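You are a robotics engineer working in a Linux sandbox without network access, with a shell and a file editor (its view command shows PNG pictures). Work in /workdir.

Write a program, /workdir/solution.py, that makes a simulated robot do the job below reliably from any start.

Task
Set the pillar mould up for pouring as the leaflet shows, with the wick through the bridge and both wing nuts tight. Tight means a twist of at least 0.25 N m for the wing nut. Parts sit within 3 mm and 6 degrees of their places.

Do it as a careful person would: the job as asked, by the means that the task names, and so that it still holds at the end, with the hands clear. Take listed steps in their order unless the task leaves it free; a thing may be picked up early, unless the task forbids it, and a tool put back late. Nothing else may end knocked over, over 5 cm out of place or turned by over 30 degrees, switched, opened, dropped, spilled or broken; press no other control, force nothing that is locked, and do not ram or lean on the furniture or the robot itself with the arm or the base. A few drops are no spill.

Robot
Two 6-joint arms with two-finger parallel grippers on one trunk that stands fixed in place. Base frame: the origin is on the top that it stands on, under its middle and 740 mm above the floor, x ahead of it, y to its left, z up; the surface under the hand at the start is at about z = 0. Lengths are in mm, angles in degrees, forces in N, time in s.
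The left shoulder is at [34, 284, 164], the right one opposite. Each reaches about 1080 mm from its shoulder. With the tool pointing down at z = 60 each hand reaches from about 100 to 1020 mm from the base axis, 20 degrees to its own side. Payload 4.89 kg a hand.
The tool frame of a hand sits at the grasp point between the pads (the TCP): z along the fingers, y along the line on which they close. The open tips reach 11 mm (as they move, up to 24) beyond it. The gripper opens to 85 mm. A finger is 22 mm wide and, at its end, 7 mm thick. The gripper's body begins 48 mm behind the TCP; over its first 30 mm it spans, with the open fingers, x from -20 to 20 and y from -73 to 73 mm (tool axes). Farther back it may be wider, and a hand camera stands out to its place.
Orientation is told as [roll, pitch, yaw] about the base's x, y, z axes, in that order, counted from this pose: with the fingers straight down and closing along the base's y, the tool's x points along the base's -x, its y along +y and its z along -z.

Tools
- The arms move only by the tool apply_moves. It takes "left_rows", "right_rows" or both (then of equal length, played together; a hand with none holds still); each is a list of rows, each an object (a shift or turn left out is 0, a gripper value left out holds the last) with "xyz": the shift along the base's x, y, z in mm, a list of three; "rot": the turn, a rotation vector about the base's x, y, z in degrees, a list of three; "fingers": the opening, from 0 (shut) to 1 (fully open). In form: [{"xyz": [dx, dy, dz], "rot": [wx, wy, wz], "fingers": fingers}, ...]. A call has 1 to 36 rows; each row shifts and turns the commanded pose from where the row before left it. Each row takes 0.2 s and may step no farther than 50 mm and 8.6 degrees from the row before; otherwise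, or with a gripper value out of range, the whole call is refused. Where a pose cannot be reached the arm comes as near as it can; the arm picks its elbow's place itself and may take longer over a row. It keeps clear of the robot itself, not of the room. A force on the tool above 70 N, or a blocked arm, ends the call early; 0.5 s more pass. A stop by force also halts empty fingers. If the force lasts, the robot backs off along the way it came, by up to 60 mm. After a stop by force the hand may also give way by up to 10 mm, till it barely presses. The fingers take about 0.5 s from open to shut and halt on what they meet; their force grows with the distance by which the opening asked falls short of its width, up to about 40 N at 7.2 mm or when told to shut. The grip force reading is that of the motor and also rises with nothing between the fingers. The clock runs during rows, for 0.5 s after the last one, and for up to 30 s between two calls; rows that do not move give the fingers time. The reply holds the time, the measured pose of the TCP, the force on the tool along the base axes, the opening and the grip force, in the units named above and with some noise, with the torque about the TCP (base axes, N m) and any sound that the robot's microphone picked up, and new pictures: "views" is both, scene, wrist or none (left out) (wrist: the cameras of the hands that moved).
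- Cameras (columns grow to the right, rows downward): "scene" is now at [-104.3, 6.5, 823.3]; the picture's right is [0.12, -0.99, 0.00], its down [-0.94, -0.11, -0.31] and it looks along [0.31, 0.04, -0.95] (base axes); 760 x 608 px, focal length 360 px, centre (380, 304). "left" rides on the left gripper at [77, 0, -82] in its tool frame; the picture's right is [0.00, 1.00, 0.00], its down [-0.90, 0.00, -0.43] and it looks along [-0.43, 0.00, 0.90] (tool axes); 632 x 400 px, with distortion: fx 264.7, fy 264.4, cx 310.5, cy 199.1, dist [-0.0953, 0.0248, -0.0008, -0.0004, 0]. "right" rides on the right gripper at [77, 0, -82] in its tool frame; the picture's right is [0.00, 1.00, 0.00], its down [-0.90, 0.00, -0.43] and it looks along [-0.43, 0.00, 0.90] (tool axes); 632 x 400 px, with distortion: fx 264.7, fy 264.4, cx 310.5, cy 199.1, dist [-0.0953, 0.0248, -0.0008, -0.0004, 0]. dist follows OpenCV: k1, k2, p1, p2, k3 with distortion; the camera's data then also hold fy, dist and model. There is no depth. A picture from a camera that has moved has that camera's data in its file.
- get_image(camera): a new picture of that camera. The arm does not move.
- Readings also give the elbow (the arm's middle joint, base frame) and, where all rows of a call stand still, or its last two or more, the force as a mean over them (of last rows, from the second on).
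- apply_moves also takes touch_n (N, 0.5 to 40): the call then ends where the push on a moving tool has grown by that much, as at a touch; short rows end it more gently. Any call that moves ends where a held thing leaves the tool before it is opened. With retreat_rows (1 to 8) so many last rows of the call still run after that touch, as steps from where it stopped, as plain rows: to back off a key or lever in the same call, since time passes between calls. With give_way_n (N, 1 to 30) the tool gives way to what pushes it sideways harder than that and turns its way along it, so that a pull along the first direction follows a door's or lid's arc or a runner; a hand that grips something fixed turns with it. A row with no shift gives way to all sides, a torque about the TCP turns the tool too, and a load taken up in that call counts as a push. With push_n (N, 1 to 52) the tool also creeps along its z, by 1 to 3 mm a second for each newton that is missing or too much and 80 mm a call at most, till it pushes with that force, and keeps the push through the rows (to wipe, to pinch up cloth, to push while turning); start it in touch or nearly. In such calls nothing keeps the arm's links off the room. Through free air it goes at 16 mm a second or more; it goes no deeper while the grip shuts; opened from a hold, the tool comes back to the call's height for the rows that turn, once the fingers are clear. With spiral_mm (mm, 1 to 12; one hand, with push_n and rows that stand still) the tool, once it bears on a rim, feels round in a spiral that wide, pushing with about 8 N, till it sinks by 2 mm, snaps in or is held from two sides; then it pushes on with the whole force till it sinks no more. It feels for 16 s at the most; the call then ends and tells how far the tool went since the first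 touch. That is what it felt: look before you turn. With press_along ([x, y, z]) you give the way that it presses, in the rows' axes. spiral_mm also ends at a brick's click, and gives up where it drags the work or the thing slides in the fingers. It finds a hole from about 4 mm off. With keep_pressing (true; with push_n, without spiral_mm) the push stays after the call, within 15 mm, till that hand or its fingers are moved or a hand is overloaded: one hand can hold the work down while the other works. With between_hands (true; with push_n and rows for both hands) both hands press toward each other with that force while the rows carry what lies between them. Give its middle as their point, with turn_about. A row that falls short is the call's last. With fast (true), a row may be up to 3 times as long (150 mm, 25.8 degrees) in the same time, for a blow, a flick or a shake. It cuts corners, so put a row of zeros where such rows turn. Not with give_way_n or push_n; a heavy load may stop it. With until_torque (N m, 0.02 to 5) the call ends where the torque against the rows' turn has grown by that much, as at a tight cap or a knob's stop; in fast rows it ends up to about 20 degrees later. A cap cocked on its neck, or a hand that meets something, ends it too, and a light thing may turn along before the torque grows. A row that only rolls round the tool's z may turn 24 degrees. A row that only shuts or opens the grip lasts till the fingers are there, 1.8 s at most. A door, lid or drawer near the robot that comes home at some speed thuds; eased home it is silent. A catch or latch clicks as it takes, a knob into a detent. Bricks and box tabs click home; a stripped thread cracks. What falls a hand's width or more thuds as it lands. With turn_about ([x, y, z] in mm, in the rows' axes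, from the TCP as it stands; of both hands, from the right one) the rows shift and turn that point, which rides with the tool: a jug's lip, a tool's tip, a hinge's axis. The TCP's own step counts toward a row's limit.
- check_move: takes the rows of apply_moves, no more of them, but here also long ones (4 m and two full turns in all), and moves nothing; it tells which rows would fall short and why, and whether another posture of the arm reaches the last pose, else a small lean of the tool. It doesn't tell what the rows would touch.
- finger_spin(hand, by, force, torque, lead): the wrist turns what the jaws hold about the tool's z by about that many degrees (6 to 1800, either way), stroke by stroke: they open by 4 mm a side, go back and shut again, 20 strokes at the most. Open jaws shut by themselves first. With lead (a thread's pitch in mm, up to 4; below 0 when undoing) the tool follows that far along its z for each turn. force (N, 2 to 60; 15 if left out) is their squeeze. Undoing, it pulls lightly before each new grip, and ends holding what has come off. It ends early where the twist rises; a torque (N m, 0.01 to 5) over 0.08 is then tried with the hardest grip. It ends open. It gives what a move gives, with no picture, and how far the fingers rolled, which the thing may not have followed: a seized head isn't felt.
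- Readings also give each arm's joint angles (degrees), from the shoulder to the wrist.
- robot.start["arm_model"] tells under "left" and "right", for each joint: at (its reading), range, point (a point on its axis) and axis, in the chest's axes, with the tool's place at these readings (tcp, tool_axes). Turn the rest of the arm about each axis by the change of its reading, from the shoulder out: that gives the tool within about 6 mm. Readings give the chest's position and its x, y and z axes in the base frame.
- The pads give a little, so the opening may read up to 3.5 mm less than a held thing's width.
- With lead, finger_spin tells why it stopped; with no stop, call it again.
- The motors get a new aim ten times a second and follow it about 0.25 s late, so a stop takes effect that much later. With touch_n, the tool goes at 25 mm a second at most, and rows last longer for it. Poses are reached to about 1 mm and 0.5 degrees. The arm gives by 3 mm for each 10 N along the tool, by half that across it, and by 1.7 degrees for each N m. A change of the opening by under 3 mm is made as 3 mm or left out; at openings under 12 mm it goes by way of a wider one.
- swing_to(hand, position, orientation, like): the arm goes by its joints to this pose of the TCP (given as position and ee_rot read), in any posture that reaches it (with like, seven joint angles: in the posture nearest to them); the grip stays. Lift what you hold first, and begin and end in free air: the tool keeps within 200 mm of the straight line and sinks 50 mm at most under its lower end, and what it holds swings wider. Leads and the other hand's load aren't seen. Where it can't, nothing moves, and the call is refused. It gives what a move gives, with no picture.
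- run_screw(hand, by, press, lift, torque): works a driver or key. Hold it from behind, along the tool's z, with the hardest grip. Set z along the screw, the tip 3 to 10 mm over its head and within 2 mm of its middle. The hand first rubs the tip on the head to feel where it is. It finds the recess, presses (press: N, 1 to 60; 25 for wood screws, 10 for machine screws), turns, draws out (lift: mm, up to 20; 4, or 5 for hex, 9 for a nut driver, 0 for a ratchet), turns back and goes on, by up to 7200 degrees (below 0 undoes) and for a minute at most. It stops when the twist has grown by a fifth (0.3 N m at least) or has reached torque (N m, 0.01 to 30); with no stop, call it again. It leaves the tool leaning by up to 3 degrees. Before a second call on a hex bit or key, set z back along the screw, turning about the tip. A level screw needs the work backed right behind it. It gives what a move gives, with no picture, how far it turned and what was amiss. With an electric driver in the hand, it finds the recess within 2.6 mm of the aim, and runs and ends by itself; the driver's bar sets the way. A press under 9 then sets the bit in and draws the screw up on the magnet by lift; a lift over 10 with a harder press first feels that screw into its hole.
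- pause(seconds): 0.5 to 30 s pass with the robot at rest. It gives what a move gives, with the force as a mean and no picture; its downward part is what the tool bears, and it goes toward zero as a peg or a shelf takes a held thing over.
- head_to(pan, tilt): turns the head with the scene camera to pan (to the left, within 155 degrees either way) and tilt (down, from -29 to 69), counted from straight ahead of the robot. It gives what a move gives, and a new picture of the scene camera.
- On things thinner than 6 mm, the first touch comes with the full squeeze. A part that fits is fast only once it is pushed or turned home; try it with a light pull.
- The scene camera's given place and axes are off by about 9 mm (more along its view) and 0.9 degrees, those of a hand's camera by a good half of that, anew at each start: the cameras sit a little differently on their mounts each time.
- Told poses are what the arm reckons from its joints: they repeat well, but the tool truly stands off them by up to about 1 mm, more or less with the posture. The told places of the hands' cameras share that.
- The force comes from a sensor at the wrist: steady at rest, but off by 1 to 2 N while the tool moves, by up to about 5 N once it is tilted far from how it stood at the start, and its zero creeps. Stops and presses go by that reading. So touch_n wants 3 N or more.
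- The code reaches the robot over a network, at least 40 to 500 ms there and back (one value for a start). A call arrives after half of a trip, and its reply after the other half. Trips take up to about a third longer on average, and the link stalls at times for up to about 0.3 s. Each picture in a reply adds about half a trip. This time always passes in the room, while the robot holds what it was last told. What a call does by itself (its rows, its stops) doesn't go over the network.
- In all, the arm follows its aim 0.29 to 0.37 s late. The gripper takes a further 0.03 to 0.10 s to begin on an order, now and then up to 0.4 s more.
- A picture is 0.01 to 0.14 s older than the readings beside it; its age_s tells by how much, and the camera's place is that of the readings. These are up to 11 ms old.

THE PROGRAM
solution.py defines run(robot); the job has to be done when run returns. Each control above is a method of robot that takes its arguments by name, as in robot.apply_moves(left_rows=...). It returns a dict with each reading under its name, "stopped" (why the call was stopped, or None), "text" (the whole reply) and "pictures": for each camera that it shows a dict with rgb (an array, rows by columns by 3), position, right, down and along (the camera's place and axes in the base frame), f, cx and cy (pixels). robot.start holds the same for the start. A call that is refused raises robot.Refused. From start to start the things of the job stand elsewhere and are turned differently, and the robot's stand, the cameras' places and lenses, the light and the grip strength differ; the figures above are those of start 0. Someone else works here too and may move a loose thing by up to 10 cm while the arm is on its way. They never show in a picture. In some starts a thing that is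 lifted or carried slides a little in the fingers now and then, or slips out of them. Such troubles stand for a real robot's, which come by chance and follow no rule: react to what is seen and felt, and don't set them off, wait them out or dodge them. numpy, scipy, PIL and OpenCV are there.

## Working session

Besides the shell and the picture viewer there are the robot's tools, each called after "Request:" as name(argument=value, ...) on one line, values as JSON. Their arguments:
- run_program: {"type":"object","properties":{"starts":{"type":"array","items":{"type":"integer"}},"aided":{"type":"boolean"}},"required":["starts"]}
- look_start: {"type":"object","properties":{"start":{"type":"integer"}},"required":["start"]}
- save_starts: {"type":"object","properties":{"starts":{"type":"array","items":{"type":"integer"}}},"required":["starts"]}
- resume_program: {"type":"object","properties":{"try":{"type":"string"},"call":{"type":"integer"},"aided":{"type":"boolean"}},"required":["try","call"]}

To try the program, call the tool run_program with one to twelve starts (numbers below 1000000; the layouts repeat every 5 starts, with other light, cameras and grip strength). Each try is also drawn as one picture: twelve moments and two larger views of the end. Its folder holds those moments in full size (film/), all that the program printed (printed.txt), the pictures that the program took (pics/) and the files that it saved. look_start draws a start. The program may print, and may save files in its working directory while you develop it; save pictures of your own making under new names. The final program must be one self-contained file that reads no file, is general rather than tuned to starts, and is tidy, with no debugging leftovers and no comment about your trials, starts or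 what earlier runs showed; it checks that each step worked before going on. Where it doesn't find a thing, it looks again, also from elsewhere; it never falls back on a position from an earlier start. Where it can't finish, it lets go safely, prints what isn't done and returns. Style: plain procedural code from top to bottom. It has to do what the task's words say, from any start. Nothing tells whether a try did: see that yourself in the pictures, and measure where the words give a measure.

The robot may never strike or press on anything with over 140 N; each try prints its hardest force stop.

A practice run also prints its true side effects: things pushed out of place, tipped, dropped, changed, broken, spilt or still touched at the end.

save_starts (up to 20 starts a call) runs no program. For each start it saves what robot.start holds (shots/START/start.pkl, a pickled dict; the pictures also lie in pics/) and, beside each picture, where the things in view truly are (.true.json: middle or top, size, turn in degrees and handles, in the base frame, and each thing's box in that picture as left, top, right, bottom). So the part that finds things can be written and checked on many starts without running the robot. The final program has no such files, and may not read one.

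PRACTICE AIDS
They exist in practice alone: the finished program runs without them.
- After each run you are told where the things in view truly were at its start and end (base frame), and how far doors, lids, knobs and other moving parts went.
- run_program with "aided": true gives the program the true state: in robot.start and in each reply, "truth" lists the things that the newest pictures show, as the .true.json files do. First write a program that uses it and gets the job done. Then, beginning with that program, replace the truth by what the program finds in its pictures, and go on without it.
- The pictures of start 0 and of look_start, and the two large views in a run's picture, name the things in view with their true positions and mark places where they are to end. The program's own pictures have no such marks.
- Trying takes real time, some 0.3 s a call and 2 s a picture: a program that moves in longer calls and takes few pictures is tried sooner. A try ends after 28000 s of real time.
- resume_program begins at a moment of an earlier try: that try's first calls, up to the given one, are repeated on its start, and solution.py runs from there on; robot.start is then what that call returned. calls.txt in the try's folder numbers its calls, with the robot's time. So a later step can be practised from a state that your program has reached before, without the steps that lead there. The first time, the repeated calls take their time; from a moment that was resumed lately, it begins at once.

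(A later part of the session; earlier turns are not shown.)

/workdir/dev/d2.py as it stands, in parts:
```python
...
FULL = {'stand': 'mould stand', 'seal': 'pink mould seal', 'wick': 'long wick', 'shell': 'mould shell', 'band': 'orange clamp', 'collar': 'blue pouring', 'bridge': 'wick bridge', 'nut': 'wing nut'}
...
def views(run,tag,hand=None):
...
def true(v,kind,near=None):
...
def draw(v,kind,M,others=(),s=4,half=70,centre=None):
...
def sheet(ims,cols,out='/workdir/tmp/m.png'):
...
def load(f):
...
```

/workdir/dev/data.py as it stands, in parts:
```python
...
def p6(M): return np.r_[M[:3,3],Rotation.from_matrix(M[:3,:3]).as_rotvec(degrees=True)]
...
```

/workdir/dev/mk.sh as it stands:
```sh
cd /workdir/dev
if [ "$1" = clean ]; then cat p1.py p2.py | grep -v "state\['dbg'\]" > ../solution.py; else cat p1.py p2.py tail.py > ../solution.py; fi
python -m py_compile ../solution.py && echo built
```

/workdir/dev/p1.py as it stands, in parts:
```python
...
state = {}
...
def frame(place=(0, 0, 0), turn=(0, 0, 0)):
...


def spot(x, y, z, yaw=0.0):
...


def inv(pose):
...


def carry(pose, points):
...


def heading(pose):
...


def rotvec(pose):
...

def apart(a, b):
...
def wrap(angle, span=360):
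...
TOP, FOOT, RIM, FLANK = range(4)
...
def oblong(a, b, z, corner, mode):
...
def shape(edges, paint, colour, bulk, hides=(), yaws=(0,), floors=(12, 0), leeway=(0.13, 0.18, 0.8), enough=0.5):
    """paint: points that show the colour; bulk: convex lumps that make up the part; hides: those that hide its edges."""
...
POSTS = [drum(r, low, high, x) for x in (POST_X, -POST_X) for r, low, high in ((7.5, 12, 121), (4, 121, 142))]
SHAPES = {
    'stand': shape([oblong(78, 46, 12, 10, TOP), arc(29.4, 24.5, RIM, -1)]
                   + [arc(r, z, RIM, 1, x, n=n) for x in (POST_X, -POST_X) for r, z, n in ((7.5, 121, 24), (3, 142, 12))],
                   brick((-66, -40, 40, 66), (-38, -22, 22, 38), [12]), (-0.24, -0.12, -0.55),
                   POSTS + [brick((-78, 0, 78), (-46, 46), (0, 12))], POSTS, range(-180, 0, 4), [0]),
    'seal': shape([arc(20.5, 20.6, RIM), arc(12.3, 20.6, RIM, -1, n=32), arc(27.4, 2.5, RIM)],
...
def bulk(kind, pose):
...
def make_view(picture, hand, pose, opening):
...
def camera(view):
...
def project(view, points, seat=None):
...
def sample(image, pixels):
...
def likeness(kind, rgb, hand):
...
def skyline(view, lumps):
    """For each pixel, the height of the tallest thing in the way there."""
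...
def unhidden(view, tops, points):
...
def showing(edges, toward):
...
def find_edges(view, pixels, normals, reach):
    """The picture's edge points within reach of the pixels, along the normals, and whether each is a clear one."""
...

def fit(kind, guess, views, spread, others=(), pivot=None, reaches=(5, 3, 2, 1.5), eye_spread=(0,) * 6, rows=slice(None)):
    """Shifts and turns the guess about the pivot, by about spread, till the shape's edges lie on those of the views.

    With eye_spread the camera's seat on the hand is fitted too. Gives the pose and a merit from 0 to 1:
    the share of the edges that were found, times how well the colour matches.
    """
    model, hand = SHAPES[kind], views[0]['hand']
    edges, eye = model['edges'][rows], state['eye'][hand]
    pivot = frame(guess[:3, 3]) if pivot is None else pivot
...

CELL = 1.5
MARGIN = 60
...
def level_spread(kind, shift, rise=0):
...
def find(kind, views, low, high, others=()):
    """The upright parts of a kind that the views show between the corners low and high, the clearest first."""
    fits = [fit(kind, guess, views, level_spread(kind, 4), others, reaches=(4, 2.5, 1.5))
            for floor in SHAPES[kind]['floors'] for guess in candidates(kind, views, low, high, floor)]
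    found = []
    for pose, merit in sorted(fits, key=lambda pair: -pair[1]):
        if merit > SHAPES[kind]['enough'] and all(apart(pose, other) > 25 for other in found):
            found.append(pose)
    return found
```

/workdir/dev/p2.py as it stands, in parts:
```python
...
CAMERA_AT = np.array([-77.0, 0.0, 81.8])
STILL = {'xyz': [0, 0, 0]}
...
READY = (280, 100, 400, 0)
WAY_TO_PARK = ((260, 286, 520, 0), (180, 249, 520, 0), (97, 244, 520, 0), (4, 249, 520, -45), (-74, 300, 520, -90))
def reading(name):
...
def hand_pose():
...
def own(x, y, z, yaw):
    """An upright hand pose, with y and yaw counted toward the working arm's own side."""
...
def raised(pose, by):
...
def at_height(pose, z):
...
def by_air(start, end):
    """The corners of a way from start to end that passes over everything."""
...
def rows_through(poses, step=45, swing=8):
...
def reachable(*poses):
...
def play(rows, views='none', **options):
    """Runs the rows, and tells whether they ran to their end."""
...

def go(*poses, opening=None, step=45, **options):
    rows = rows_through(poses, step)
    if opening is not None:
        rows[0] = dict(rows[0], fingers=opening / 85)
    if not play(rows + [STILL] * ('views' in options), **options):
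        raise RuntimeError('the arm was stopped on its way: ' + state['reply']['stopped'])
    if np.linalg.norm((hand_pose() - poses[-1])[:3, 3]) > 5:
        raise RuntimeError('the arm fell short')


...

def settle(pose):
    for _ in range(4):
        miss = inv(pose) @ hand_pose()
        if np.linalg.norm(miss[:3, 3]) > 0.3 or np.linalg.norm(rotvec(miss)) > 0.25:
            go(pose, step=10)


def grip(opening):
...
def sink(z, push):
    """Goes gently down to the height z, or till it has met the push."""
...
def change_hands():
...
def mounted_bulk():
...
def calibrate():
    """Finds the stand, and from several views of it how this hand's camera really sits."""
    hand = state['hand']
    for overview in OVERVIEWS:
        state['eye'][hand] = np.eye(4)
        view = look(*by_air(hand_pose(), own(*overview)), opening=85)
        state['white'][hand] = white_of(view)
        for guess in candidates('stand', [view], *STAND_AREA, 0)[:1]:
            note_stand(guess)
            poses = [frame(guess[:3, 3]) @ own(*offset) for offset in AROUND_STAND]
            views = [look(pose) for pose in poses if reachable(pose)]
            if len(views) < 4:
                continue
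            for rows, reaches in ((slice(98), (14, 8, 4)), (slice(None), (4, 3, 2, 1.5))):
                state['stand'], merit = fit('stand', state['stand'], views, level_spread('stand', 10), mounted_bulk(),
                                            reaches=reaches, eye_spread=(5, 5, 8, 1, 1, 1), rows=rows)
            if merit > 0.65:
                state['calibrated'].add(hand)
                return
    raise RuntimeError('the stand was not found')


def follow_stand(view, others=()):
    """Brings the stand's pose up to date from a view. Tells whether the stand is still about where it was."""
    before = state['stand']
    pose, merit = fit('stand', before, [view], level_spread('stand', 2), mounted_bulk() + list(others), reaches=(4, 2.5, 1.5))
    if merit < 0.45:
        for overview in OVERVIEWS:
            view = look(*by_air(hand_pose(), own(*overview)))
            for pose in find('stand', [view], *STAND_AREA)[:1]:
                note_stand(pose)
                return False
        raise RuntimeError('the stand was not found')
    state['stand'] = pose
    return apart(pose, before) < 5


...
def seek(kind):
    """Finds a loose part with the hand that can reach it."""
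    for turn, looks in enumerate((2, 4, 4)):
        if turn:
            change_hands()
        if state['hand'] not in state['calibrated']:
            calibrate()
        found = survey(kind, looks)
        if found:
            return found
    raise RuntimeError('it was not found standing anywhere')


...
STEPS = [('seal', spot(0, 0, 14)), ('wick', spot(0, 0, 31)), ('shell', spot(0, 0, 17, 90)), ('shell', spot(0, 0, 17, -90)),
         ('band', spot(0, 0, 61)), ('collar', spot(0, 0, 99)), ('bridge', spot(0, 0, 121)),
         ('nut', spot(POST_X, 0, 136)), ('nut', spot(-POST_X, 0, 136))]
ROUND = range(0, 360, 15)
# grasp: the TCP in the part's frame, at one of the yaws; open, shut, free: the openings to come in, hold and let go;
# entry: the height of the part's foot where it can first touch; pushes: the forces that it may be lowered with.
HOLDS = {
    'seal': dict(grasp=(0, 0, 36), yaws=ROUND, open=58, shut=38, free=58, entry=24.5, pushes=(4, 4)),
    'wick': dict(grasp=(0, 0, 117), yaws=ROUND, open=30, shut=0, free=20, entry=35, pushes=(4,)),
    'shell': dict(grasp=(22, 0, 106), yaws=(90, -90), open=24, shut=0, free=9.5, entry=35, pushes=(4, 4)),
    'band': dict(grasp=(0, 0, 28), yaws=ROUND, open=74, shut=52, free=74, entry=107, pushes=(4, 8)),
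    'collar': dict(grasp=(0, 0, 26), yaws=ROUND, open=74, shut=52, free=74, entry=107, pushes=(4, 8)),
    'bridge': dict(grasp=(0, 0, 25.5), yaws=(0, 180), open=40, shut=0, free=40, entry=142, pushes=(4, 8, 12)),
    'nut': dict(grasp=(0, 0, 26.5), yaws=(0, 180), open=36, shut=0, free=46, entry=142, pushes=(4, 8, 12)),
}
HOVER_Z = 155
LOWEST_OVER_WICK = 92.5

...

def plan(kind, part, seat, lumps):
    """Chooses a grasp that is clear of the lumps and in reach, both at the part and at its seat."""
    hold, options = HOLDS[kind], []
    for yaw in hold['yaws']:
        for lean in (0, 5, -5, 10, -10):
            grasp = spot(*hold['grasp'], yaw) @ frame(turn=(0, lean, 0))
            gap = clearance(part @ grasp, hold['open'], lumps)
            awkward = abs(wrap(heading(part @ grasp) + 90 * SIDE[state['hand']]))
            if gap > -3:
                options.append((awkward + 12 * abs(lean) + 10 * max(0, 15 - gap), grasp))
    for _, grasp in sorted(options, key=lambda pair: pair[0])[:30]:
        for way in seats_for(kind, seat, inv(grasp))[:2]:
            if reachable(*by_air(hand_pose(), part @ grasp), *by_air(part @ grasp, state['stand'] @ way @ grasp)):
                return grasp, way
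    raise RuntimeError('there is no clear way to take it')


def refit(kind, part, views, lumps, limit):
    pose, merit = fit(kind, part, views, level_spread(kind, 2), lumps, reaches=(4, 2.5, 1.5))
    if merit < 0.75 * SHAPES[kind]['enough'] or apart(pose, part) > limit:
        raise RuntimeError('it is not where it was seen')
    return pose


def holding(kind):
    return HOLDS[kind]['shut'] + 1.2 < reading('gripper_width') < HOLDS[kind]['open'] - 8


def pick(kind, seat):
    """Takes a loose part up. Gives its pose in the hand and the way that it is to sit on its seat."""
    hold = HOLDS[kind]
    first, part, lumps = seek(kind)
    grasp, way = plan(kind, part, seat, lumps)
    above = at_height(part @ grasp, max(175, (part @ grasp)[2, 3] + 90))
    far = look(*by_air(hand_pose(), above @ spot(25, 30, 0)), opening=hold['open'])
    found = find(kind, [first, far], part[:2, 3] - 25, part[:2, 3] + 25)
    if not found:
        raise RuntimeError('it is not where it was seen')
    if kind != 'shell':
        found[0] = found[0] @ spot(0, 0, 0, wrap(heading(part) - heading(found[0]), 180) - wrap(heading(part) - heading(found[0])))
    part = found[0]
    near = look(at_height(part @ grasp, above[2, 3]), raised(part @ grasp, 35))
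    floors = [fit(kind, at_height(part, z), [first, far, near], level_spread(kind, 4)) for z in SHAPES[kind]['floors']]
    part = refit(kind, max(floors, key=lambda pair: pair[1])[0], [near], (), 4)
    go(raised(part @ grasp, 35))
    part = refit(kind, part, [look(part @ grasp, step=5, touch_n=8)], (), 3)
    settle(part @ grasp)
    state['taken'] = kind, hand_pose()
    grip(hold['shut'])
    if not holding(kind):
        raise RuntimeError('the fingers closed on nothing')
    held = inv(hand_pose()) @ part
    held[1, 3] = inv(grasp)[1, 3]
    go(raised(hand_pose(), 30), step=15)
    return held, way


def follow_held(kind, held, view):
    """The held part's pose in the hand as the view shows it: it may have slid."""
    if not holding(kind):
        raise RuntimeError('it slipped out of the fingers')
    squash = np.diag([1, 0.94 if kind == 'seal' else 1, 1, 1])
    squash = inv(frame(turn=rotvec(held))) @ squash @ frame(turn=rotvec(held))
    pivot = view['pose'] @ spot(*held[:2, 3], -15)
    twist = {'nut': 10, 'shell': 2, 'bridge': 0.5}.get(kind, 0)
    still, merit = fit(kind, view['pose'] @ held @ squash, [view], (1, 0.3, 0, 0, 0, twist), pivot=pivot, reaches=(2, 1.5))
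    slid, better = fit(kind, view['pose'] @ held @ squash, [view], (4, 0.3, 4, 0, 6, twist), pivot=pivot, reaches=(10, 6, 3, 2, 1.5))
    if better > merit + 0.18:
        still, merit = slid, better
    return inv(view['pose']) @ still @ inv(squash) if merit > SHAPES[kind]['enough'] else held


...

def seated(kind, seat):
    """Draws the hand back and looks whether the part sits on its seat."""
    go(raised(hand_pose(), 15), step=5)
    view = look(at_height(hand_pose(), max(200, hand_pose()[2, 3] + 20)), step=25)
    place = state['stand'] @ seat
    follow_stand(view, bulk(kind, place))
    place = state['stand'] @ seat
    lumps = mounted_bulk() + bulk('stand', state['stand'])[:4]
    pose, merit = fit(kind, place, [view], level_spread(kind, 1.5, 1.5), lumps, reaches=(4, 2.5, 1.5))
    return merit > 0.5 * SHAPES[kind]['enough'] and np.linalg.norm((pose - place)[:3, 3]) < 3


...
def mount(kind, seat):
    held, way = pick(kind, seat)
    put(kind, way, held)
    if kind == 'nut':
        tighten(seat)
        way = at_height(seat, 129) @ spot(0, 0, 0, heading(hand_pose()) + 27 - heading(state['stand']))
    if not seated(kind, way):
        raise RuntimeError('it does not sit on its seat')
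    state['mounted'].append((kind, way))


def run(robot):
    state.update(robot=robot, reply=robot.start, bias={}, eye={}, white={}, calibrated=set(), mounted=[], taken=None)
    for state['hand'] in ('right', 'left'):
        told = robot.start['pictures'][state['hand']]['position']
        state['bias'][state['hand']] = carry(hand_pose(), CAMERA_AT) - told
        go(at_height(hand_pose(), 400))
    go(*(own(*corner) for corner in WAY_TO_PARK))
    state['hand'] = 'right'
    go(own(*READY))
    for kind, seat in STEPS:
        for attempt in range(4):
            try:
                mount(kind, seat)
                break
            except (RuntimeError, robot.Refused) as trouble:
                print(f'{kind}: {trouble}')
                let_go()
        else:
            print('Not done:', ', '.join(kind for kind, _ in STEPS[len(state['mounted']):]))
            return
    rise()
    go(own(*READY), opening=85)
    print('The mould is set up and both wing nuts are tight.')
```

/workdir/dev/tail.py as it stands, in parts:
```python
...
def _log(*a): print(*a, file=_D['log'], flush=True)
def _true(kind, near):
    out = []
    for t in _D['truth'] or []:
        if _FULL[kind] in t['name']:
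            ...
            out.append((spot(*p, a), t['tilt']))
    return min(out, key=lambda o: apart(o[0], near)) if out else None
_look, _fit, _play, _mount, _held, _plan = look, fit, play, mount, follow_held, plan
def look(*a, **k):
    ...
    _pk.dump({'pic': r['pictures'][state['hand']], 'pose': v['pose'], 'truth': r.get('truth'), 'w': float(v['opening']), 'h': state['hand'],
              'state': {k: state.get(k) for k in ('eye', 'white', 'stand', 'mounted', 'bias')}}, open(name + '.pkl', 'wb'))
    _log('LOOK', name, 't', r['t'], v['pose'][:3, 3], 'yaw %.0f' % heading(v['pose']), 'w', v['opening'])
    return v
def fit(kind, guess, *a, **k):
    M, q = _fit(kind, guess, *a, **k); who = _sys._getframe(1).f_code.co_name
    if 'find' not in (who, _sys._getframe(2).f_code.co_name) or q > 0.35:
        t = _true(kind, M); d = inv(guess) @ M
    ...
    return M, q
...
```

```bash
cd /workdir/dev; python - <<'E'
s=open('p1.py').read()
a=s.index("def fit(kind, guess"); b=s.index("CELL = 1.5")
new='''def trace(edges, pose, view, tops, reach):
    """Seeks the edges of a part at this pose in the view.

    Gives the rows that were clearly found, their pixels and normals, and how many rows ought to have shown.
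    """
    seen = showing(edges, (inv(pose) @ camera(view))[:3, 3] - edges[:, :3])
    seen = edges[seen & unhidden(view, tops, carry(pose, edges[:, :3]))]
    if not len(seen):
        return seen, np.zeros((0, 2)), np.zeros((0, 2)), 0
    pixels = project(view, carry(pose, seen[:, :3]))
    along = project(view, carry(pose, seen[:, :3] + 0.2 * seen[:, 3:6])) - pixels
    normals = along[:, ::-1] * (1, -1) / (np.linalg.norm(along, axis=1, keepdims=True) + 1e-9)
    found, clear = find_edges(view, pixels, normals, reach)
    return seen[clear], found[clear], normals[clear], len(seen)


def cover(kind, pose, view, others=()):
    return skyline(view, [carry(pose, lump) for lump in SHAPES[kind]['hides']] + list(others))


def outline(kind, pose, view):
    """The shape's edges, each moved to where this view shows it: the part as it looks in the grip."""
    edges, found, _, _ = trace(SHAPES[kind]['edges'], pose, view, cover(kind, pose, view), 3)
    seat = inv(pose) @ camera(view)
    depth = carry(inv(seat), edges[:, :3])[:, 2:]
    edges[:, :3] = carry(seat, np.c_[found, np.ones(len(found))] @ inv(view['lens']).T * depth)
    return edges


def fit(kind, guess, views, spread, others=(), pivot=None, reaches=(4, 2.5, 1.5), eye_spread=(0,) * 6, edges=None):
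    """Shifts and turns the guess about the pivot, by about spread, till the shape's edges lie on those of the views.

    With eye_spread the camera's seat on the hand is fitted too. Gives the pose and a merit from 0 to 1:
    the share of the edges that were found, times how well the colour matches.
    """
    hand = views[0]['hand']
    edges = SHAPES[kind]['edges'] if edges is None else edges
    pivot = frame(guess[:3, 3]) if pivot is None else pivot
    scale, eye = np.r_[spread, eye_spread].astype(float), state['eye'][hand]

    def unpack(x):
        d = scale.copy()
        d[scale > 0] *= x
        return pivot @ frame(d[:3], d[3:6]) @ inv(pivot) @ guess, eye @ frame(d[6:9], d[9:])

    def misses(x):
        pose, seat = unpack(x)
        return np.concatenate([np.sum((project(view, carry(pose, rows[:, :3]), view['told'] @ seat) - found) * normals, axis=1)
                               for view, (rows, found, normals, _) in zip(views, marks)])

    def cost(x):
        r = misses(x) / (0.25 * reach)
        return np.r_[np.sign(r) * np.sqrt(np.log1p(r * r)), x]

    x, pose = np.zeros(np.count_nonzero(scale)), guess
    for reach in reaches:
        covers = [cover(kind, pose, view, others) for view in views]
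        marks = [trace(edges, pose, view, tops, reach) for view, tops in zip(views, covers)]
        if sum(len(mark[0]) for mark in marks) < 8:
            return guess, 0.0
        x = least_squares(cost, x, max_nfev=20).x
        pose, state['eye'][hand] = unpack(x)
    paint = carry(pose, SHAPES[kind]['paint'])
    colours = np.concatenate([likeness(kind, sample(view['rgb'], project(view, paint)[None])[0], hand)[unhidden(view, tops, paint)]
                              for view, tops in zip(views, covers)])
    share = np.sum(abs(misses(x)) < 0.8) / sum(mark[3] for mark in marks)
    return pose, share * (np.sqrt(colours.mean()) if len(colours) else 0.5)


'''
s=s[:a]+new+s[b:]
s=s.replace(", others, reaches=(4, 2.5, 1.5))\n            for floor",", others)\n            for floor")
open('p1.py','w').write(s)
E
cat > t12.py <<'E'
from d2 import *
import itertools
def track(kind,held,E,v,verbose=False):
    pivot=v['pose']@spot(*held[:2,3],-18); twist={'nut':10,'shell':1}.get(kind,0)
    out=[]
    for drop,tilt in ((0,0),(2.5,0),(5,0),(0,7),(0,-7)):
        g=pivot@frame((0,0,-drop),(0,tilt,0))@inv(pivot)@v['pose']@held
        M,q=fit(kind,g,[v],(1,0.3,2,0,3,twist),pivot=pivot,edges=E); out.append((q-0.01*drop-0.005*abs(tilt),q,inv(v['pose'])@M))
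    b=max(out,key=lambda o:o[0]); return b[2],b[1],[round(o[1],2) for o in out]
ZG={'seal':36.2,'wick':117,'shell':106,'band':28,'collar':26.3,'bridge':25.5,'nut':26.5}
for kind in sys.argv[1:]:
  for s in (5,6,7,8,9,10,11,12,13):
    fs=sorted(glob.glob(f'/workdir/runs/02[01]_start{s}/*_{kind}_put.pkl')); prev=-9
    for f in fs:
        n=int(os.path.basename(f)[:3]); v=load(f); t=inv(v['pose'])@true(v,kind,v['pose']@spot(0,22*(kind=='shell'),0))[0]
        if n>prev+2:
            held=spot(0,22*(kind=='shell'),-ZG[kind],-90*(kind=='shell'))
            M,q=fit(kind,v['pose']@held,[v],(1*(kind!='seal')+0.01,.3,0,0,0,3*(kind in('nut','shell')))); held=inv(v['pose'])@M
            E=outline(kind,M,v); ref=held; t0=t; line='%s %d q%.2f n%d'%(kind,s,q,len(E))
        else:
            held,q,qs=track(kind,held,E,v); d=held@inv(ref)
            tt=[x for x in v['truth'] if FULL[kind] in x['name']]; 
            print(line,n,'q%.2f'%q,'d',(held-ref)[:3,3].round(1),'rot',rotvec(d).round(1),'| true d',(t-t0)[:3,3].round(1),'handlean %.0f'%np.degrees(np.arccos(v['pose'][2,2])),[x['tilt'] for x in tt],qs)
        prev=n
E
python t12.py seal shell | cut -c1-190
```

```text
seal 5 q0.29 n72 11 q0.74 d [ 0.1  0.  -0.5] rot [-0.  -0.1  0. ] | true d [-0.7 -0.  -3.9] handlean 5 [5] [np.float64(0.74), np.float64(0.74), np.float64(0.75), np.float64(0.74), np.float64
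seal 5 q0.29 n72 12 q0.73 d [ 2.8  0.1 -0.6] rot [-0.  -9.6  0. ] | true d [ 1.  -0.2 -6.2] handlean 0 [9] [np.float64(0.73), np.float64(0.73), np.float64(0.46), np.float64(0.59), np.float64
seal 5 q0.29 n72 13 q0.80 d [ 3.1  0.1 -0.6] rot [ -0.  -10.1   0. ] | true d [ 2.8 -0.4 -2.6] handlean 5 [4] [np.float64(0.8), np.float64(0.8), np.float64(0.49), np.float64(0.8), np.float64
seal 6 q0.37 n73 11 q0.75 d [-0.2 -0.1 -0. ] rot [-0.   0.1 -0. ] | true d [ 0.6  0.1 -0.1] handlean 0 [0] [np.float64(0.75), np.float64(0.75), np.float64(0.25), np.float64(0.75), np.float64
seal 7 q0.32 n63 13 q0.79 d [-0.1 -0.  -0.1] rot [ 0.  -0.3  0. ] | true d [ 0.8  0.1 -0.2] handlean 0 [0] [np.float64(0.79), np.float64(0.79), np.float64(0.6), np.float64(0.78), np.float64(
seal 8 q0.27 n67 11 q0.81 d [-0.   0.2  0. ] rot [ 0.  -0.1  0. ] | true d [-1.1  0.8 -1. ] handlean 2 [2] [np.float64(0.81), np.float64(0.81), np.float64(0.45), np.float64(0.81), np.float64
seal 8 q0.27 n67 12 q0.72 d [ 2. -0.  0.] rot [ 0.  -7.5  0. ] | true d [-0.4 -0.  -4.7] handlean 2 [9] [np.float64(0.72), np.float64(0.72), np.float64(0.21), np.float64(0.6), np.float64(0.7
seal 8 q0.27 n67 13 q0.81 d [1.8 0.3 0.5] rot [ 0.  -7.8  0. ] | true d [ 1.5  0.8 -0. ] handlean 6 [1] [np.float64(0.81), np.float64(0.81), np.float64(0.54), np.float64(0.81), np.float64(0.
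seal 9 q0.40 n66 11 q0.67 d [-0.1 -0.1 -0. ] rot [ 0.   0.4 -0. ] | true d [-0.8  0.  -0. ] handlean 0 [0] [np.float64(0.67), np.float64(0.68), np.float64(0.28), np.float64(0.68), np.float64
seal 10 q0.26 n72 11 q0.70 d [-0.3 -0.  -0.2] rot [-0.   0.1 -0. ] | true d [-0.1  0.2 -0.9] handlean 2 [2] [np.float64(0.7), np.float64(0.71), np.float64(0.71), np.float64(0.7), np.float64(
seal 10 q0.26 n72 12 q0.72 d [ 2.8 -0.1  0.3] rot [-0.  -8.9 -0. ] | true d [ 0.7 -0.2 -3.9] handlean 2 [10] [np.float64(0.72), np.float64(0.48), np.float64(0.28), np.float64(0.7), np.float6
seal 10 q0.26 n72 13 q0.81 d [ 2.7 -0.2 -0. ] rot [ 0.  -8.9 -0. ] | true d [ 2.9 -0.2  0.3] handlean 7 [2] [np.float64(0.81), np.float64(0.81), np.float64(0.42), np.float64(0.81), np.float6
seal 10 q0.26 n72 14 q0.75 d [ 5.  -0.   1.9] rot [  0.  -19.4  -0. ] | true d [ 3.7  0.6 -3.7] handlean 7 [11] [np.float64(0.75), np.float64(0.35), np.float64(0.34), np.float64(0.57), np.fl
seal 10 q0.26 n72 15 q0.74 d [4.9 0.  1.8] rot [  0.  -19.4  -0. ] | true d [ 4.4 -0.2  1.7] handlean 17 [1] [np.float64(0.74), np.float64(0.74), np.float64(0.37), np.float64(0.75), np.float
seal 10 q0.26 n72 16 q0.76 d [4.8 0.  1.7] rot [ -0.  -19.6  -0. ] | true d [ 5.6 -0.   1.7] handlean 18 [0] [np.float64(0.76), np.float64(0.76), np.float64(0.47), np.float64(0.76), np.float
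seal 10 q0.26 n72 18 q0.74 d [4.9 0.  2.2] rot [ -0.  -19.6  -0. ] | true d [4.3 0.  2.2] handlean 18 [0] [np.float64(0.74), np.float64(0.41), np.float64(0.41), np.float64(0.74), np.float64(
seal 10 q0.27 n73 40 q0.73 d [ 0.1 -0.3  0.3] rot [-0.   0.1  0. ] | true d [-0.5 -0.4  0.4] handlean 4 [1] [np.float64(0.73), np.float64(0.74), np.float64(0.19), np.float64(0.73), np.float6
seal 10 q0.27 n73 41 q0.81 d [ 1.9 -0.1 -0.7] rot [-0.  -4.7  0. ] | true d [ 0.3 -0.2 -3.6] handlean 4 [6] [np.float64(0.81), np.float64(0.81), np.float64(0.5), np.float64(0.82), np.float64
seal 10 q0.27 n73 42 q0.63 d [ 1.5 -0.2 -0.1] rot [-0. -5.  0.] | true d [0.1 0.1 1.1] handlean 9 [1] [np.float64(0.63), np.float64(0.64), np.float64(0.43), np.float64(0.63), np.float64(0.64
seal 11 q0.19 n69 11 q0.75 d [-0.2 -0.3  0.5] rot [ 0. -0.  0.] | true d [-0.2 -0.5 -0.2] handlean 0 [0] [np.float64(0.75), np.float64(0.73), np.float64(0.31), np.float64(0.73), np.float64(0
seal 11 q0.19 n69 12 q0.69 d [ 2.6  0.  -0.1] rot [-0.  -7.9  0. ] | true d [-0.7  0.1 -5.8] handlean 3 [10] [np.float64(0.69), np.float64(0.68), np.float64(0.51), np.float64(0.67), np.float
seal 11 q0.19 n69 13 q0.70 d [ 2.3 -0.2  0.1] rot [-0.  -8.1  0. ] | true d [ 1.9  0.6 -1. ] handlean 6 [1] [np.float64(0.7), np.float64(0.7), np.float64(0.27), np.float64(0.71), np.float64(
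seal 12 q0.28 n70 12 q0.69 d [-0.2 -0.2  0. ] rot [ 0.  -0.2 -0. ] | true d [-0.2 -0.1 -0.4] handlean 1 [0] [np.float64(0.69), np.float64(0.69), np.float64(0.54), np.float64(0.69), np.float6
seal 13 q0.33 n60 11 q0.75 d [ 0.2  0.4 -0.1] rot [ 0.  -0.1  0. ] | true d [-0.   0.1  0.3] handlean 0 [0] [np.float64(0.75), np.float64(0.75), np.float64(0.39), np.float64(0.75), np.float6
shell 5 q0.70 n40 27 q0.69 d [-0.3 -0.  -0.1] rot [-0. -0.  0.] | true d [ 0.5  0.4 -0. ] handlean 0 [0, 0] [np.float64(0.69), np.float64(0.69), np.float64(0.43), np.float64(0.29), np.float6
shell 5 q0.65 n39 34 q0.64 d [0.2 0.1 0.7] rot [-0.  -0.1 -0.2] | true d [0.5 0.2 0.5] handlean 0 [1, 0] [np.float64(0.64), np.float64(0.54), np.float64(0.54), np.float64(0.36), np.float64(0
shell 6 q0.74 n43 25 q0.68 d [-0.2 -0.2  0.3] rot [-0.  -0.2  0.5] | true d [ 1.  -0.3 -0.5] handlean 1 [0, 1] [np.float64(0.68), np.float64(0.69), np.float64(0.47), np.float64(0.19), np.flo
shell 6 q0.67 n38 32 q0.83 d [-0.1 -0.4  0.1] rot [-0.   0.   0.1] | true d [ 0.   0.4 -0.2] handlean 1 [1, 0] [np.float64(0.83), np.float64(0.83), np.float64(0.63), np.float64(0.35), np.flo
shell 7 q0.73 n39 27 q0.79 d [ 0.  -0.2 -0.6] rot [ 0.   0.2 -0.3] | true d [-0.7  0.5 -0.2] handlean 0 [0, 1] [np.float64(0.76), np.float64(0.79), np.float64(0.52), np.float64(0.29), np.flo
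shell 7 q0.64 n34 34 q0.65 d [-0.1 -0.3  0.4] rot [-0.   0.1 -0.3] | true d [  0.4  -2.4 137.1] handlean 0 [0, 0] [np.float64(0.65), np.float64(0.65), np.float64(0.61), np.float64(0.33), np.
shell 8 q0.71 n40 27 q0.74 d [0.1 0.1 0.5] rot [-0.  -0.1  0.2] | true d [0.3 0.1 0.3] handlean 0 [0, 0] [np.float64(0.74), np.float64(0.77), np.float64(0.4), np.float64(0.28), np.float64(0.
shell 8 q0.69 n39 34 q0.81 d [-0.1 -0.1 -0.3] rot [0.  0.1 0.1] | true d [ 0.4  0.7 -0.2] handlean 0 [0, 0] [np.float64(0.81), np.float64(0.79), np.float64(0.67), np.float64(0.32), np.float6
shell 9 q0.75 n40 25 q0.74 d [-0.1  0.1 -0.6] rot [-0.   0.2 -0.3] | true d [-1.1 -0.1  0.1] handlean 0 [0, 0] [np.float64(0.71), np.float64(0.74), np.float64(0.53), np.float64(0.3), np.floa
shell 9 q0.39 n32 36 q0.50 d [ 2.9  0.2 -4.5] rot [-0.  -1.6 -0.6] | true d [0.3 1.3 0.3] handlean 1 [2, 0] [np.float64(0.4), np.float64(0.42), np.float64(0.5), np.float64(0.24), np.float64(
shell 9 q0.39 n32 37 q0.47 d [ 0.6 -0.  -2.2] rot [-0.   0.1 -1.6] | true d [-0.9  1.5  0.3] handlean 0 [0, 0] [np.float64(0.47), np.float64(0.44), np.float64(0.44), np.float64(0.5), np.floa
shell 9 q0.39 n32 38 q0.51 d [-1.9 -0.2 -5.3] rot [-0.   1.7 -1.9] | true d [-0.3  2.4  1. ] handlean 0 [0, 0] [np.float64(0.3), np.float64(0.51), np.float64(0.52), np.float64(0.4), np.float
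shell 9 q0.39 n32 39 q0.52 d [-4.5 -0.4 -3.8] rot [-0.1  3.7 -1.8] | true d [-0.3  1.6  0.4] handlean 0 [0, 0] [np.float64(0.52), np.float64(0.52), np.float64(0.26), np.float64(0.52), np.flo
shell 9 q0.39 n32 40 q0.36 d [-5.2 -0.3 -4. ] rot [-0.1  4.1 -1.6] | true d [-0.5  1.8  1. ] handlean 0 [1, 0] [np.float64(0.36), np.float64(0.38), np.float64(0.4), np.float64(0.32), np.floa
shell 9 q0.39 n32 41 q0.52 d [ 1.  -0.3 -2.7] rot [-0.   0.4 -1.9] | true d [-1.1  1.   0.2] handlean 0 [0, 0] [np.float64(0.45), np.float64(0.45), np.float64(0.41), np.float64(0.45), np.flo
shell 9 q0.39 n32 42 q0.39 d [-5.8 -0.3 -3.2] rot [-0.1  4.3 -1.4] | true d [-0.7  1.8  0.3] handlean 0 [1, 0] [np.float64(0.35), np.float64(0.35), np.float64(0.4), np.float64(0.39), np.floa
shell 10 q0.63 n39 58 q0.67 d [-0.2 -0.2  0. ] rot [ 0.   0.1 -0. ] | true d [-0.7 -0.7  0.3] handlean 0 [0, 0] [np.float64(0.67), np.float64(0.65), np.float64(0.42), np.float64(0.41), np.fl
shell 10 q0.59 n33 65 q0.73 d [-0.2 -0.2 -0.8] rot [-0.   0.5 -0.5] | true d [-0.4  0.4  0.5] handlean 1 [0, 0] [np.float64(0.7), np.float64(0.73), np.float64(0.56), np.float64(0.33), np.flo
shell 11 q0.64 n39 27 q0.64 d [-0.1 -0.3  0.6] rot [ 0.  -0.1  0.2] | true d [ 1.2 -0.5 -0. ] handlean 0 [0, 1] [np.float64(0.64), np.float64(0.49), np.float64(0.46), np.float64(0.22), np.fl
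shell 11 q0.70 n37 34 q0.71 d [-0.3  0.2  0.7] rot [ 0.  -0.1  0.1] | true d [-0.2  0.2  1. ] handlean 0 [0, 0] [np.float64(0.71), np.float64(0.71), np.float64(0.49), np.float64(0.24), np.fl
shell 12 q0.68 n40 26 q0.80 d [ 0.1 -0.3 -0.9] rot [ 0.   0.1 -0. ] | true d [ 0.8  0.1 -0.6] handlean 0 [0, 1] [np.float64(0.76), np.float64(0.8), np.float64(0.79), np.float64(0.32), np.flo
shell 12 q0.59 n36 33 q0.63 d [-0.5 -0.2  0.1] rot [-0.   0.1  0.3] | true d [ 0.2 -0.2 -0.7] handlean 0 [0, 0] [np.float64(0.63), np.float64(0.6), np.float64(0.54), np.float64(0.29), np.flo
shell 13 q0.65 n39 25 q0.68 d [-0.2 -0.2  0.2] rot [-0.  -0.1  0.1] | true d [ 0.7 -0.8 -0.2] handlean 0 [0, 0] [np.float64(0.68), np.float64(0.67), np.float64(0.4), np.float64(0.27), np.flo
shell 13 q0.56 n38 32 q0.73 d [-0.2 -0.2  0.4] rot [-0.   0.2  0.1] | true d [-0.5  0.2 -0.4] handlean 0 [1, 0] [np.float64(0.73), np.float64(0.73), np.float64(0.45), np.float64(0.36), np.fl
```

```bash
cd /workdir/dev; cat > t13.py <<'E'
import sys; sys.argv=sys.argv[:1]
from t12 import *
kind='shell'; R='/workdir/runs/021_start9/'
v=load(R+'024_*.pkl'); M,q=fit(kind,v['pose']@spot(0,22,-106,-90),[v],(1,.3,0,0,0,3)); held0=inv(v['pose'])@M; E=outline(kind,M,v); ims=[draw(v,kind,M,s=3,half=75)]
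for n in range(35,43):
    v=load(R+'%03d_*.pkl'%n); h,q,qs=track(kind,held0,E,v); print(n,'%.2f'%q,p6(h).round(1),np.array(qs))
    if n<40: ims.append(draw(v,kind,v['pose']@h,s=3,half=75))
sheet(ims,3)
E
python t13.py; python t12.py wick band collar bridge nut | awk '{print}' | sed 's/\[np.*//; s/| true d.*//' | python -c "
import sys,re,numpy as np,collections
D=collections.defaultdict(list)
for l in sys.stdin:
    n=[float(x) for x in re.findall(r'-?\d+\.\d*',l)]; D[l.split()[0]].append(n)
for k,a in D.items():
    a=np.array(a); print(k,'q0 min %.2f q min %.2f'%(a[:,0].min(),a[:,1].min()),'max|d|',abs(a[:,2:]).max(0))
"
```

```text
35 0.54 [   2.7   22.3 -104.3    1.2   -1.2  -89.4] [0.54 0.52 0.36 0.42 0.51]
36 0.51 [   5.8   22.  -105.7    3.1   -3.3  -90.1] [0.23 0.45 0.49 0.26 0.51]
37 0.55 [  -1.1   22.4 -108.6   -0.3    0.3  -89.5] [0.45 0.55 0.55 0.43 0.45]
38 0.55 [  -0.8   22.4 -107.8   -0.4    0.4  -89.7] [0.38 0.55 0.49 0.21 0.39]
39 0.57 [  -0.9   22.2 -108.2   -0.2    0.2  -89.6] [0.47 0.57 0.59 0.47 0.48]
40 0.52 [  -1.1   22.2 -108.4   -0.4    0.4  -89.6] [0.31 0.52 0.5  0.3  0.48]
41 0.48 [  -1.    22.2 -108.1   -0.4    0.4  -88.9] [0.38 0.48 0.44 0.45 0.47]
42 0.55 [  -1.4   22.4 -109.4   -0.8    0.8  -89.9] [0.37 0.52 0.55 0.37 0.46]
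wick q0 min 0.71 q min 0.64 max|d| [1.7 0.7 3.4 0.  1.  0. ]
band q0 min 0.25 q min 0.66 max|d| [0.3 0.3 0.2 0.  0.4 0. ]
collar q0 min 0.05 q min 0.39 max|d| [0.8 0.3 3.7 0.  0.4 0. ]
bridge q0 min 0.45 q min 0.61 max|d| [0.4 0.3 0.4 0.  0.1 0. ]
nut q0 min 0.25 q min 0.50 max|d| [0.6 0.4 0.9 0.  1.5 0.3]
```

View /workdir/tmp/m.png

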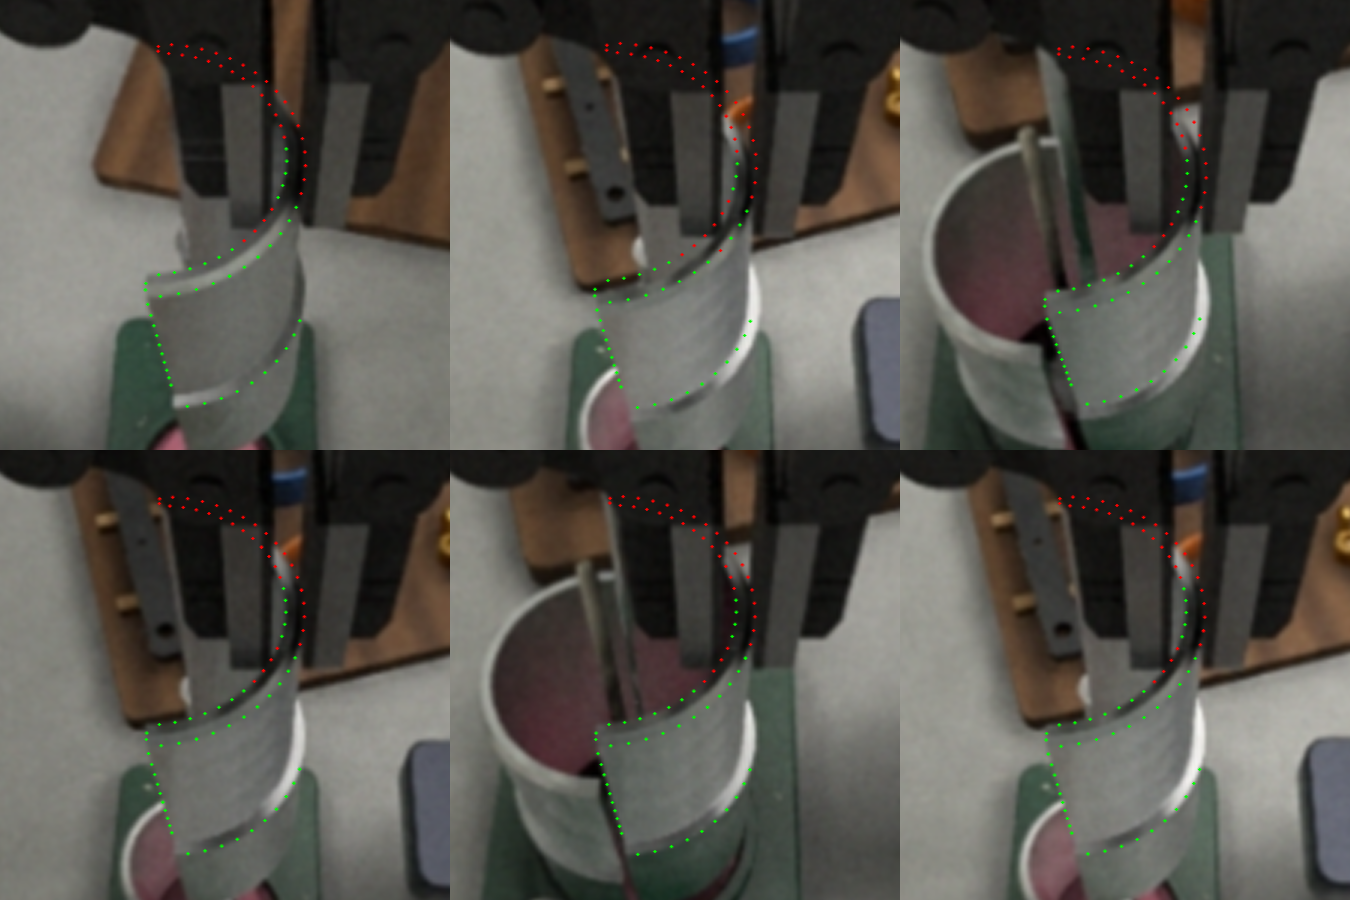

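```bash
cd /workdir/dev; cp p2.py p2_old.py; python - <<'E'
s=open('p1.py').read()
s=s.replace("""SHAPES = {
    'stand': shape([oblong(78, 46, 12, 10, TOP), arc""","""PLATE = oblong(78, 46, 12, 10, TOP)
SHAPES = {
    'stand': shape([PLATE, arc""")
open('p1.py','w').write(s)
s=open('p2.py').read()
def sub(a,b):
    global s
    assert s.count(a)==1,(s.count(a),a)
    s=s.replace(a,b)
def block(a,b,new):
    global s
    i=s.index(a); j=s.index(b,i); s=s[:i]+new+s[j:]
block("def go(*poses","def settle",'''def go(*poses, opening=None, step=45, within=5, **options):
    rows = rows_through(poses, step)
    if opening is not None:
        rows[0] = dict(rows[0], fingers=opening / 85)
    if not play(rows + [STILL] * ('views' in options), **options):
        raise RuntimeError('the arm was stopped on its way: ' + state['reply']['stopped'])
    if np.linalg.norm((hand_pose() - poses[-1])[:3, 3]) > within:
        raise RuntimeError('the arm fell short')


def look(*poses, **options):
    """Goes through the poses, as near as the arm can, and takes a picture with the hand's camera."""
    go(*poses or [hand_pose()], views='wrist', within=60, **options)
    return make_view(state['reply']['pictures'][state['hand']], state['hand'], hand_pose(), reading('gripper_width'))


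''')
sub("""            for rows, reaches in ((slice(98), (14, 8, 4)), (slice(None), (4, 3, 2, 1.5))):
                state['stand'], merit = fit('stand', state['stand'], views, level_spread('stand', 10), mounted_bulk(),
                                            reaches=reaches, eye_spread=(5, 5, 8, 1, 1, 1), rows=rows)
            if merit > 0.65:
                state['calibrated'].add(hand)
                return""","""            for edges, reaches in ((PLATE, (14, 8, 4)), (None, (4, 3, 2, 1.5))):
                state['stand'], merit = fit('stand', state['stand'], views, level_spread('stand', 10),
                                            reaches=reaches, eye_spread=(5, 5, 8, 1, 1, 1), edges=edges)
            if merit > 0.65:
                return""")
sub("mounted_bulk() + list(others), reaches=(4, 2.5, 1.5))","mounted_bulk() + list(others))")
sub("""        if state['hand'] not in state['calibrated']:
            calibrate()
""","")
block("# grasp: the TCP","HOVER_Z",'''# grasp: the TCP in the part's frame, at one of the yaws; open, shut, free: the openings to come in, hold and let go;
# slide: how far the part tends to shift, tilt and twist between the pads; entry: the height of its foot where it can
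# first touch; pushes: the forces that it may be lowered with.
HOLDS = {
    'seal': dict(grasp=(0, 0, 33), yaws=ROUND, open=58, shut=38, free=54, slide=(1, 3, 0), entry=24.5, pushes=(4, 4)),
    'wick': dict(grasp=(0, 0, 107), yaws=ROUND, open=30, shut=0, free=20, slide=(0.3, 1, 0), entry=35, pushes=(4,)),
    'shell': dict(grasp=(22, 0, 104), yaws=(90, -90), open=24, shut=0, free=9.5, slide=(0.5, 0, 1), entry=35, pushes=(4, 4)),
    'band': dict(grasp=(0, 0, 25), yaws=ROUND, open=74, shut=52, free=74, slide=(1, 3, 0), entry=107, pushes=(4, 8)),
    'collar': dict(grasp=(0, 0, 23), yaws=ROUND, open=74, shut=52, free=74, slide=(1, 3, 0), entry=107, pushes=(4, 8)),
    'bridge': dict(grasp=(0, 0, 25.5), yaws=(0, 180), open=40, shut=0, free=40, slide=(1, 3, 0), entry=142, pushes=(4, 8, 12)),
    'nut': dict(grasp=(0, 0, 26), yaws=(0, 180), open=36, shut=0, free=46, slide=(1, 3, 10), entry=142, pushes=(4, 8, 12)),
}
''')
block("def refit(","def holding",'''def refit(kind, part, view, limit):
    pose, merit = fit(kind, part, [view], level_spread(kind, 2))
    if merit < 0.75 * SHAPES[kind]['enough'] or apart(pose, part) > limit:
        raise RuntimeError('it is not where it was seen')
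    return pose


''')
block("def pick(","def seated",'''def pick(kind, seat):
    """Takes a loose part up. Gives the way that it is to sit on its seat."""
    hold = HOLDS[kind]
    first, part, lumps = seek(kind)
    grasp, way = plan(kind, part, seat, lumps)
    above = at_height(part @ grasp, max(175, (part @ grasp)[2, 3] + 90))
    asides = [above @ spot(x, y, 0) for x, y in ((25, 40), (25, -40), (-20, 40), (-20, -40))]
    aside = next((pose for pose in asides if reachable(*by_air(hand_pose(), pose))), above)
    far = look(*by_air(hand_pose(), aside), opening=hold['open'])
    refit(kind, fit(kind, part, [far], level_spread(kind, 6), reaches=(8, 4))[0], far, 3)
    guesses = [fit(kind, at_height(part, z), [first, far], level_spread(kind, 6), reaches=(8, 4, 2))[0]
               for z in SHAPES[kind]['floors']]
    near = look(above, raised(guesses[0] @ grasp, 35))
    part, _ = max((fit(kind, guess, [first, far, near], level_spread(kind, 4)) for guess in guesses), key=lambda pair: pair[1])
    part = refit(kind, part, near, 4)
    go(raised(part @ grasp, 35))
    part = refit(kind, part, look(part @ grasp, step=5, touch_n=8), 3)
    settle(part @ grasp)
    state['taken'] = kind, hand_pose()
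    grip(hold['shut'])
    view = look()
    if not holding(kind):
        raise RuntimeError('the fingers closed on nothing')
    held = inv(view['pose']) @ part
    held[1, 3] = inv(grasp)[1, 3]
    part = view['pose'] @ held
    if len(SHAPES[kind]['yaws']) > 1:
        part, _ = fit(kind, part, [view], (0.5, 0.3, 0, 0, 0, 3), pivot=view['pose'], reaches=(3, 2, 1.5))
    state['held'], state['outline'] = inv(view['pose']) @ part, outline(kind, part, view)
    go(raised(hand_pose(), 30), step=15)
    return way


def follow_held(kind, view):
    """Brings the held part's pose in the hand up to date from a view: it may have slid."""
    if not holding(kind):
        raise RuntimeError('it slipped out of the fingers')
    shift, tilt, twist = HOLDS[kind]['slide']
    pivot, fits = view['pose'] @ spot(*state['held'][:2, 3], -18), []
    for drop, turn in ((0, 0), (2.5, 0), (5, 0), (0, 2.3 * tilt), (0, -2.3 * tilt)):
        guess = pivot @ frame((0, 0, -drop), (0, turn, 0)) @ inv(pivot) @ view['pose'] @ state['held']
        pose, merit = fit(kind, guess, [view], (shift, 0.3, 2, 0, tilt, twist), pivot=pivot, edges=state['outline'])
        fits.append((merit - 0.01 * drop - 0.005 * abs(turn), pose))
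    merit, pose = max(fits, key=lambda pair: pair[0])
    if merit > 0.3:
        state['held'] = inv(view['pose']) @ pose
    if state['held'][2, 2] < np.cos(np.radians(13)):
        raise RuntimeError('it has turned in the fingers')


def hand_for(seat):
    return state['stand'] @ seat @ inv(state['held'])


def above_seat(seat):
    return hand_pose()[2, 3] - hand_for(seat)[2, 3]


def lower_onto(kind, seat, slack):
    """From just over its seat, lowers the held part by touch. Tells whether it went home, to within the slack."""
    if kind == 'shell':
        sink(hand_for(seat)[2, 3] + 13, 4)
        if above_seat(seat) > 15:
            return False
        go(at_height(hand_for(seat @ spot(-0.3, 0, 0)), hand_pose()[2, 3]), step=1)
    lowest = max(hand_for(seat)[2, 3] - 4, LOWEST_OVER_WICK if kind == 'band' else 0)
    for push in HOLDS[kind]['pushes']:
        sink(lowest, push)
        if above_seat(seat) < 2.5 or hand_pose()[2, 3] < lowest + 1:
            return True
    follow_held(kind, look())
    return above_seat(seat) < slack


def aim(kind, view):
    """Tells whether the held part and the stand are known well enough from this view to go on."""
    follow_held(kind, view)
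    return follow_stand(view, bulk(kind, view['pose'] @ state['held']))


def put(kind, seat):
    """Sets the held part on its seat and opens the fingers."""
    hover = at_height(seat @ spot(3 * (kind == 'shell'), 0, 0), HOVER_Z)
    entry = at_height(hover, HOLDS[kind]['entry'] + 7)
    arrived = False
    for slack in (2.5, 3, 4, 5, 5):
        if not arrived:
            arrived = aim(kind, look(*by_air(hand_pose(), hand_for(hover))))
        if arrived:
            go(at_height(hand_for(entry), max(hand_pose()[2, 3], hand_for(entry)[2, 3])), step=5)
            arrived = aim(kind, look(hand_for(entry), step=5, touch_n=8))
        if arrived:
            settle(hand_for(entry))
            if lower_onto(kind, seat, slack):
                grip(HOLDS[kind]['free'])
                state['taken'] = None
                return
            go(raised(hand_pose(), 8), step=4)
    raise RuntimeError('it would not go onto its seat')


''')
sub("level_spread(kind, 1.5, 1.5), lumps, reaches=(4, 2.5, 1.5))","level_spread(kind, 1.5, 1.5), lumps)")
sub("""    held, way = pick(kind, seat)
    put(kind, way, held)""","""    way = pick(kind, seat)
    put(kind, way)""")
block("    state.update(robot=robot","    for kind, seat in STEPS:\n        for attempt",'''    state.update(robot=robot, reply=robot.start, bias={}, eye={}, white={}, mounted=[], taken=None)
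    for hand in ('left', 'right'):
        state['hand'] = hand
        state['bias'][hand] = carry(hand_pose(), CAMERA_AT) - robot.start['pictures'][hand]['position']
        go(at_height(hand_pose(), 400))
    go(*(own(*corner) for corner in WAY_TO_PARK))
    state['hand'] = 'left'
    go(own(*READY))
    calibrate()
    change_hands()
    calibrate()
''')
open('p2.py','w').write(s)
s=open('tail.py').read()
block("def follow_held(","def plan(",'''def follow_held(kind, view):
    try: _held(kind, view)
    finally:
        X = state['held']; t = _true(kind, view['pose'] @ X)
        _log('   HELD', kind, X[:3, 3], rotvec(X @ spot(0, 0, 0, -heading(X))), '' if t is None else 'true %s yaw %.0f tilt %s' % ((inv(view['pose']) @ t[0])[:3, 3], wrap(heading(t[0]) - heading(view['pose'])), t[1]))
''')
sub("if 'find' not in (who, _sys._getframe(2).f_code.co_name) or q > 0.35:","if 'find' not in (who, _sys._getframe(2).f_code.co_name) or q > 0.35:")
sub("('eye', 'white', 'stand', 'mounted', 'bias')","('eye', 'white', 'stand', 'mounted', 'bias', 'held', 'outline')")
sub("return min(out, key=lambda o: apart(o[0], near)) if out else None","return min(out, key=lambda o: np.linalg.norm((o[0] - near)[:3, 3])) if out else None")
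open('tail.py','w').write(s)
E
sh mk.sh
```

```text
built
```

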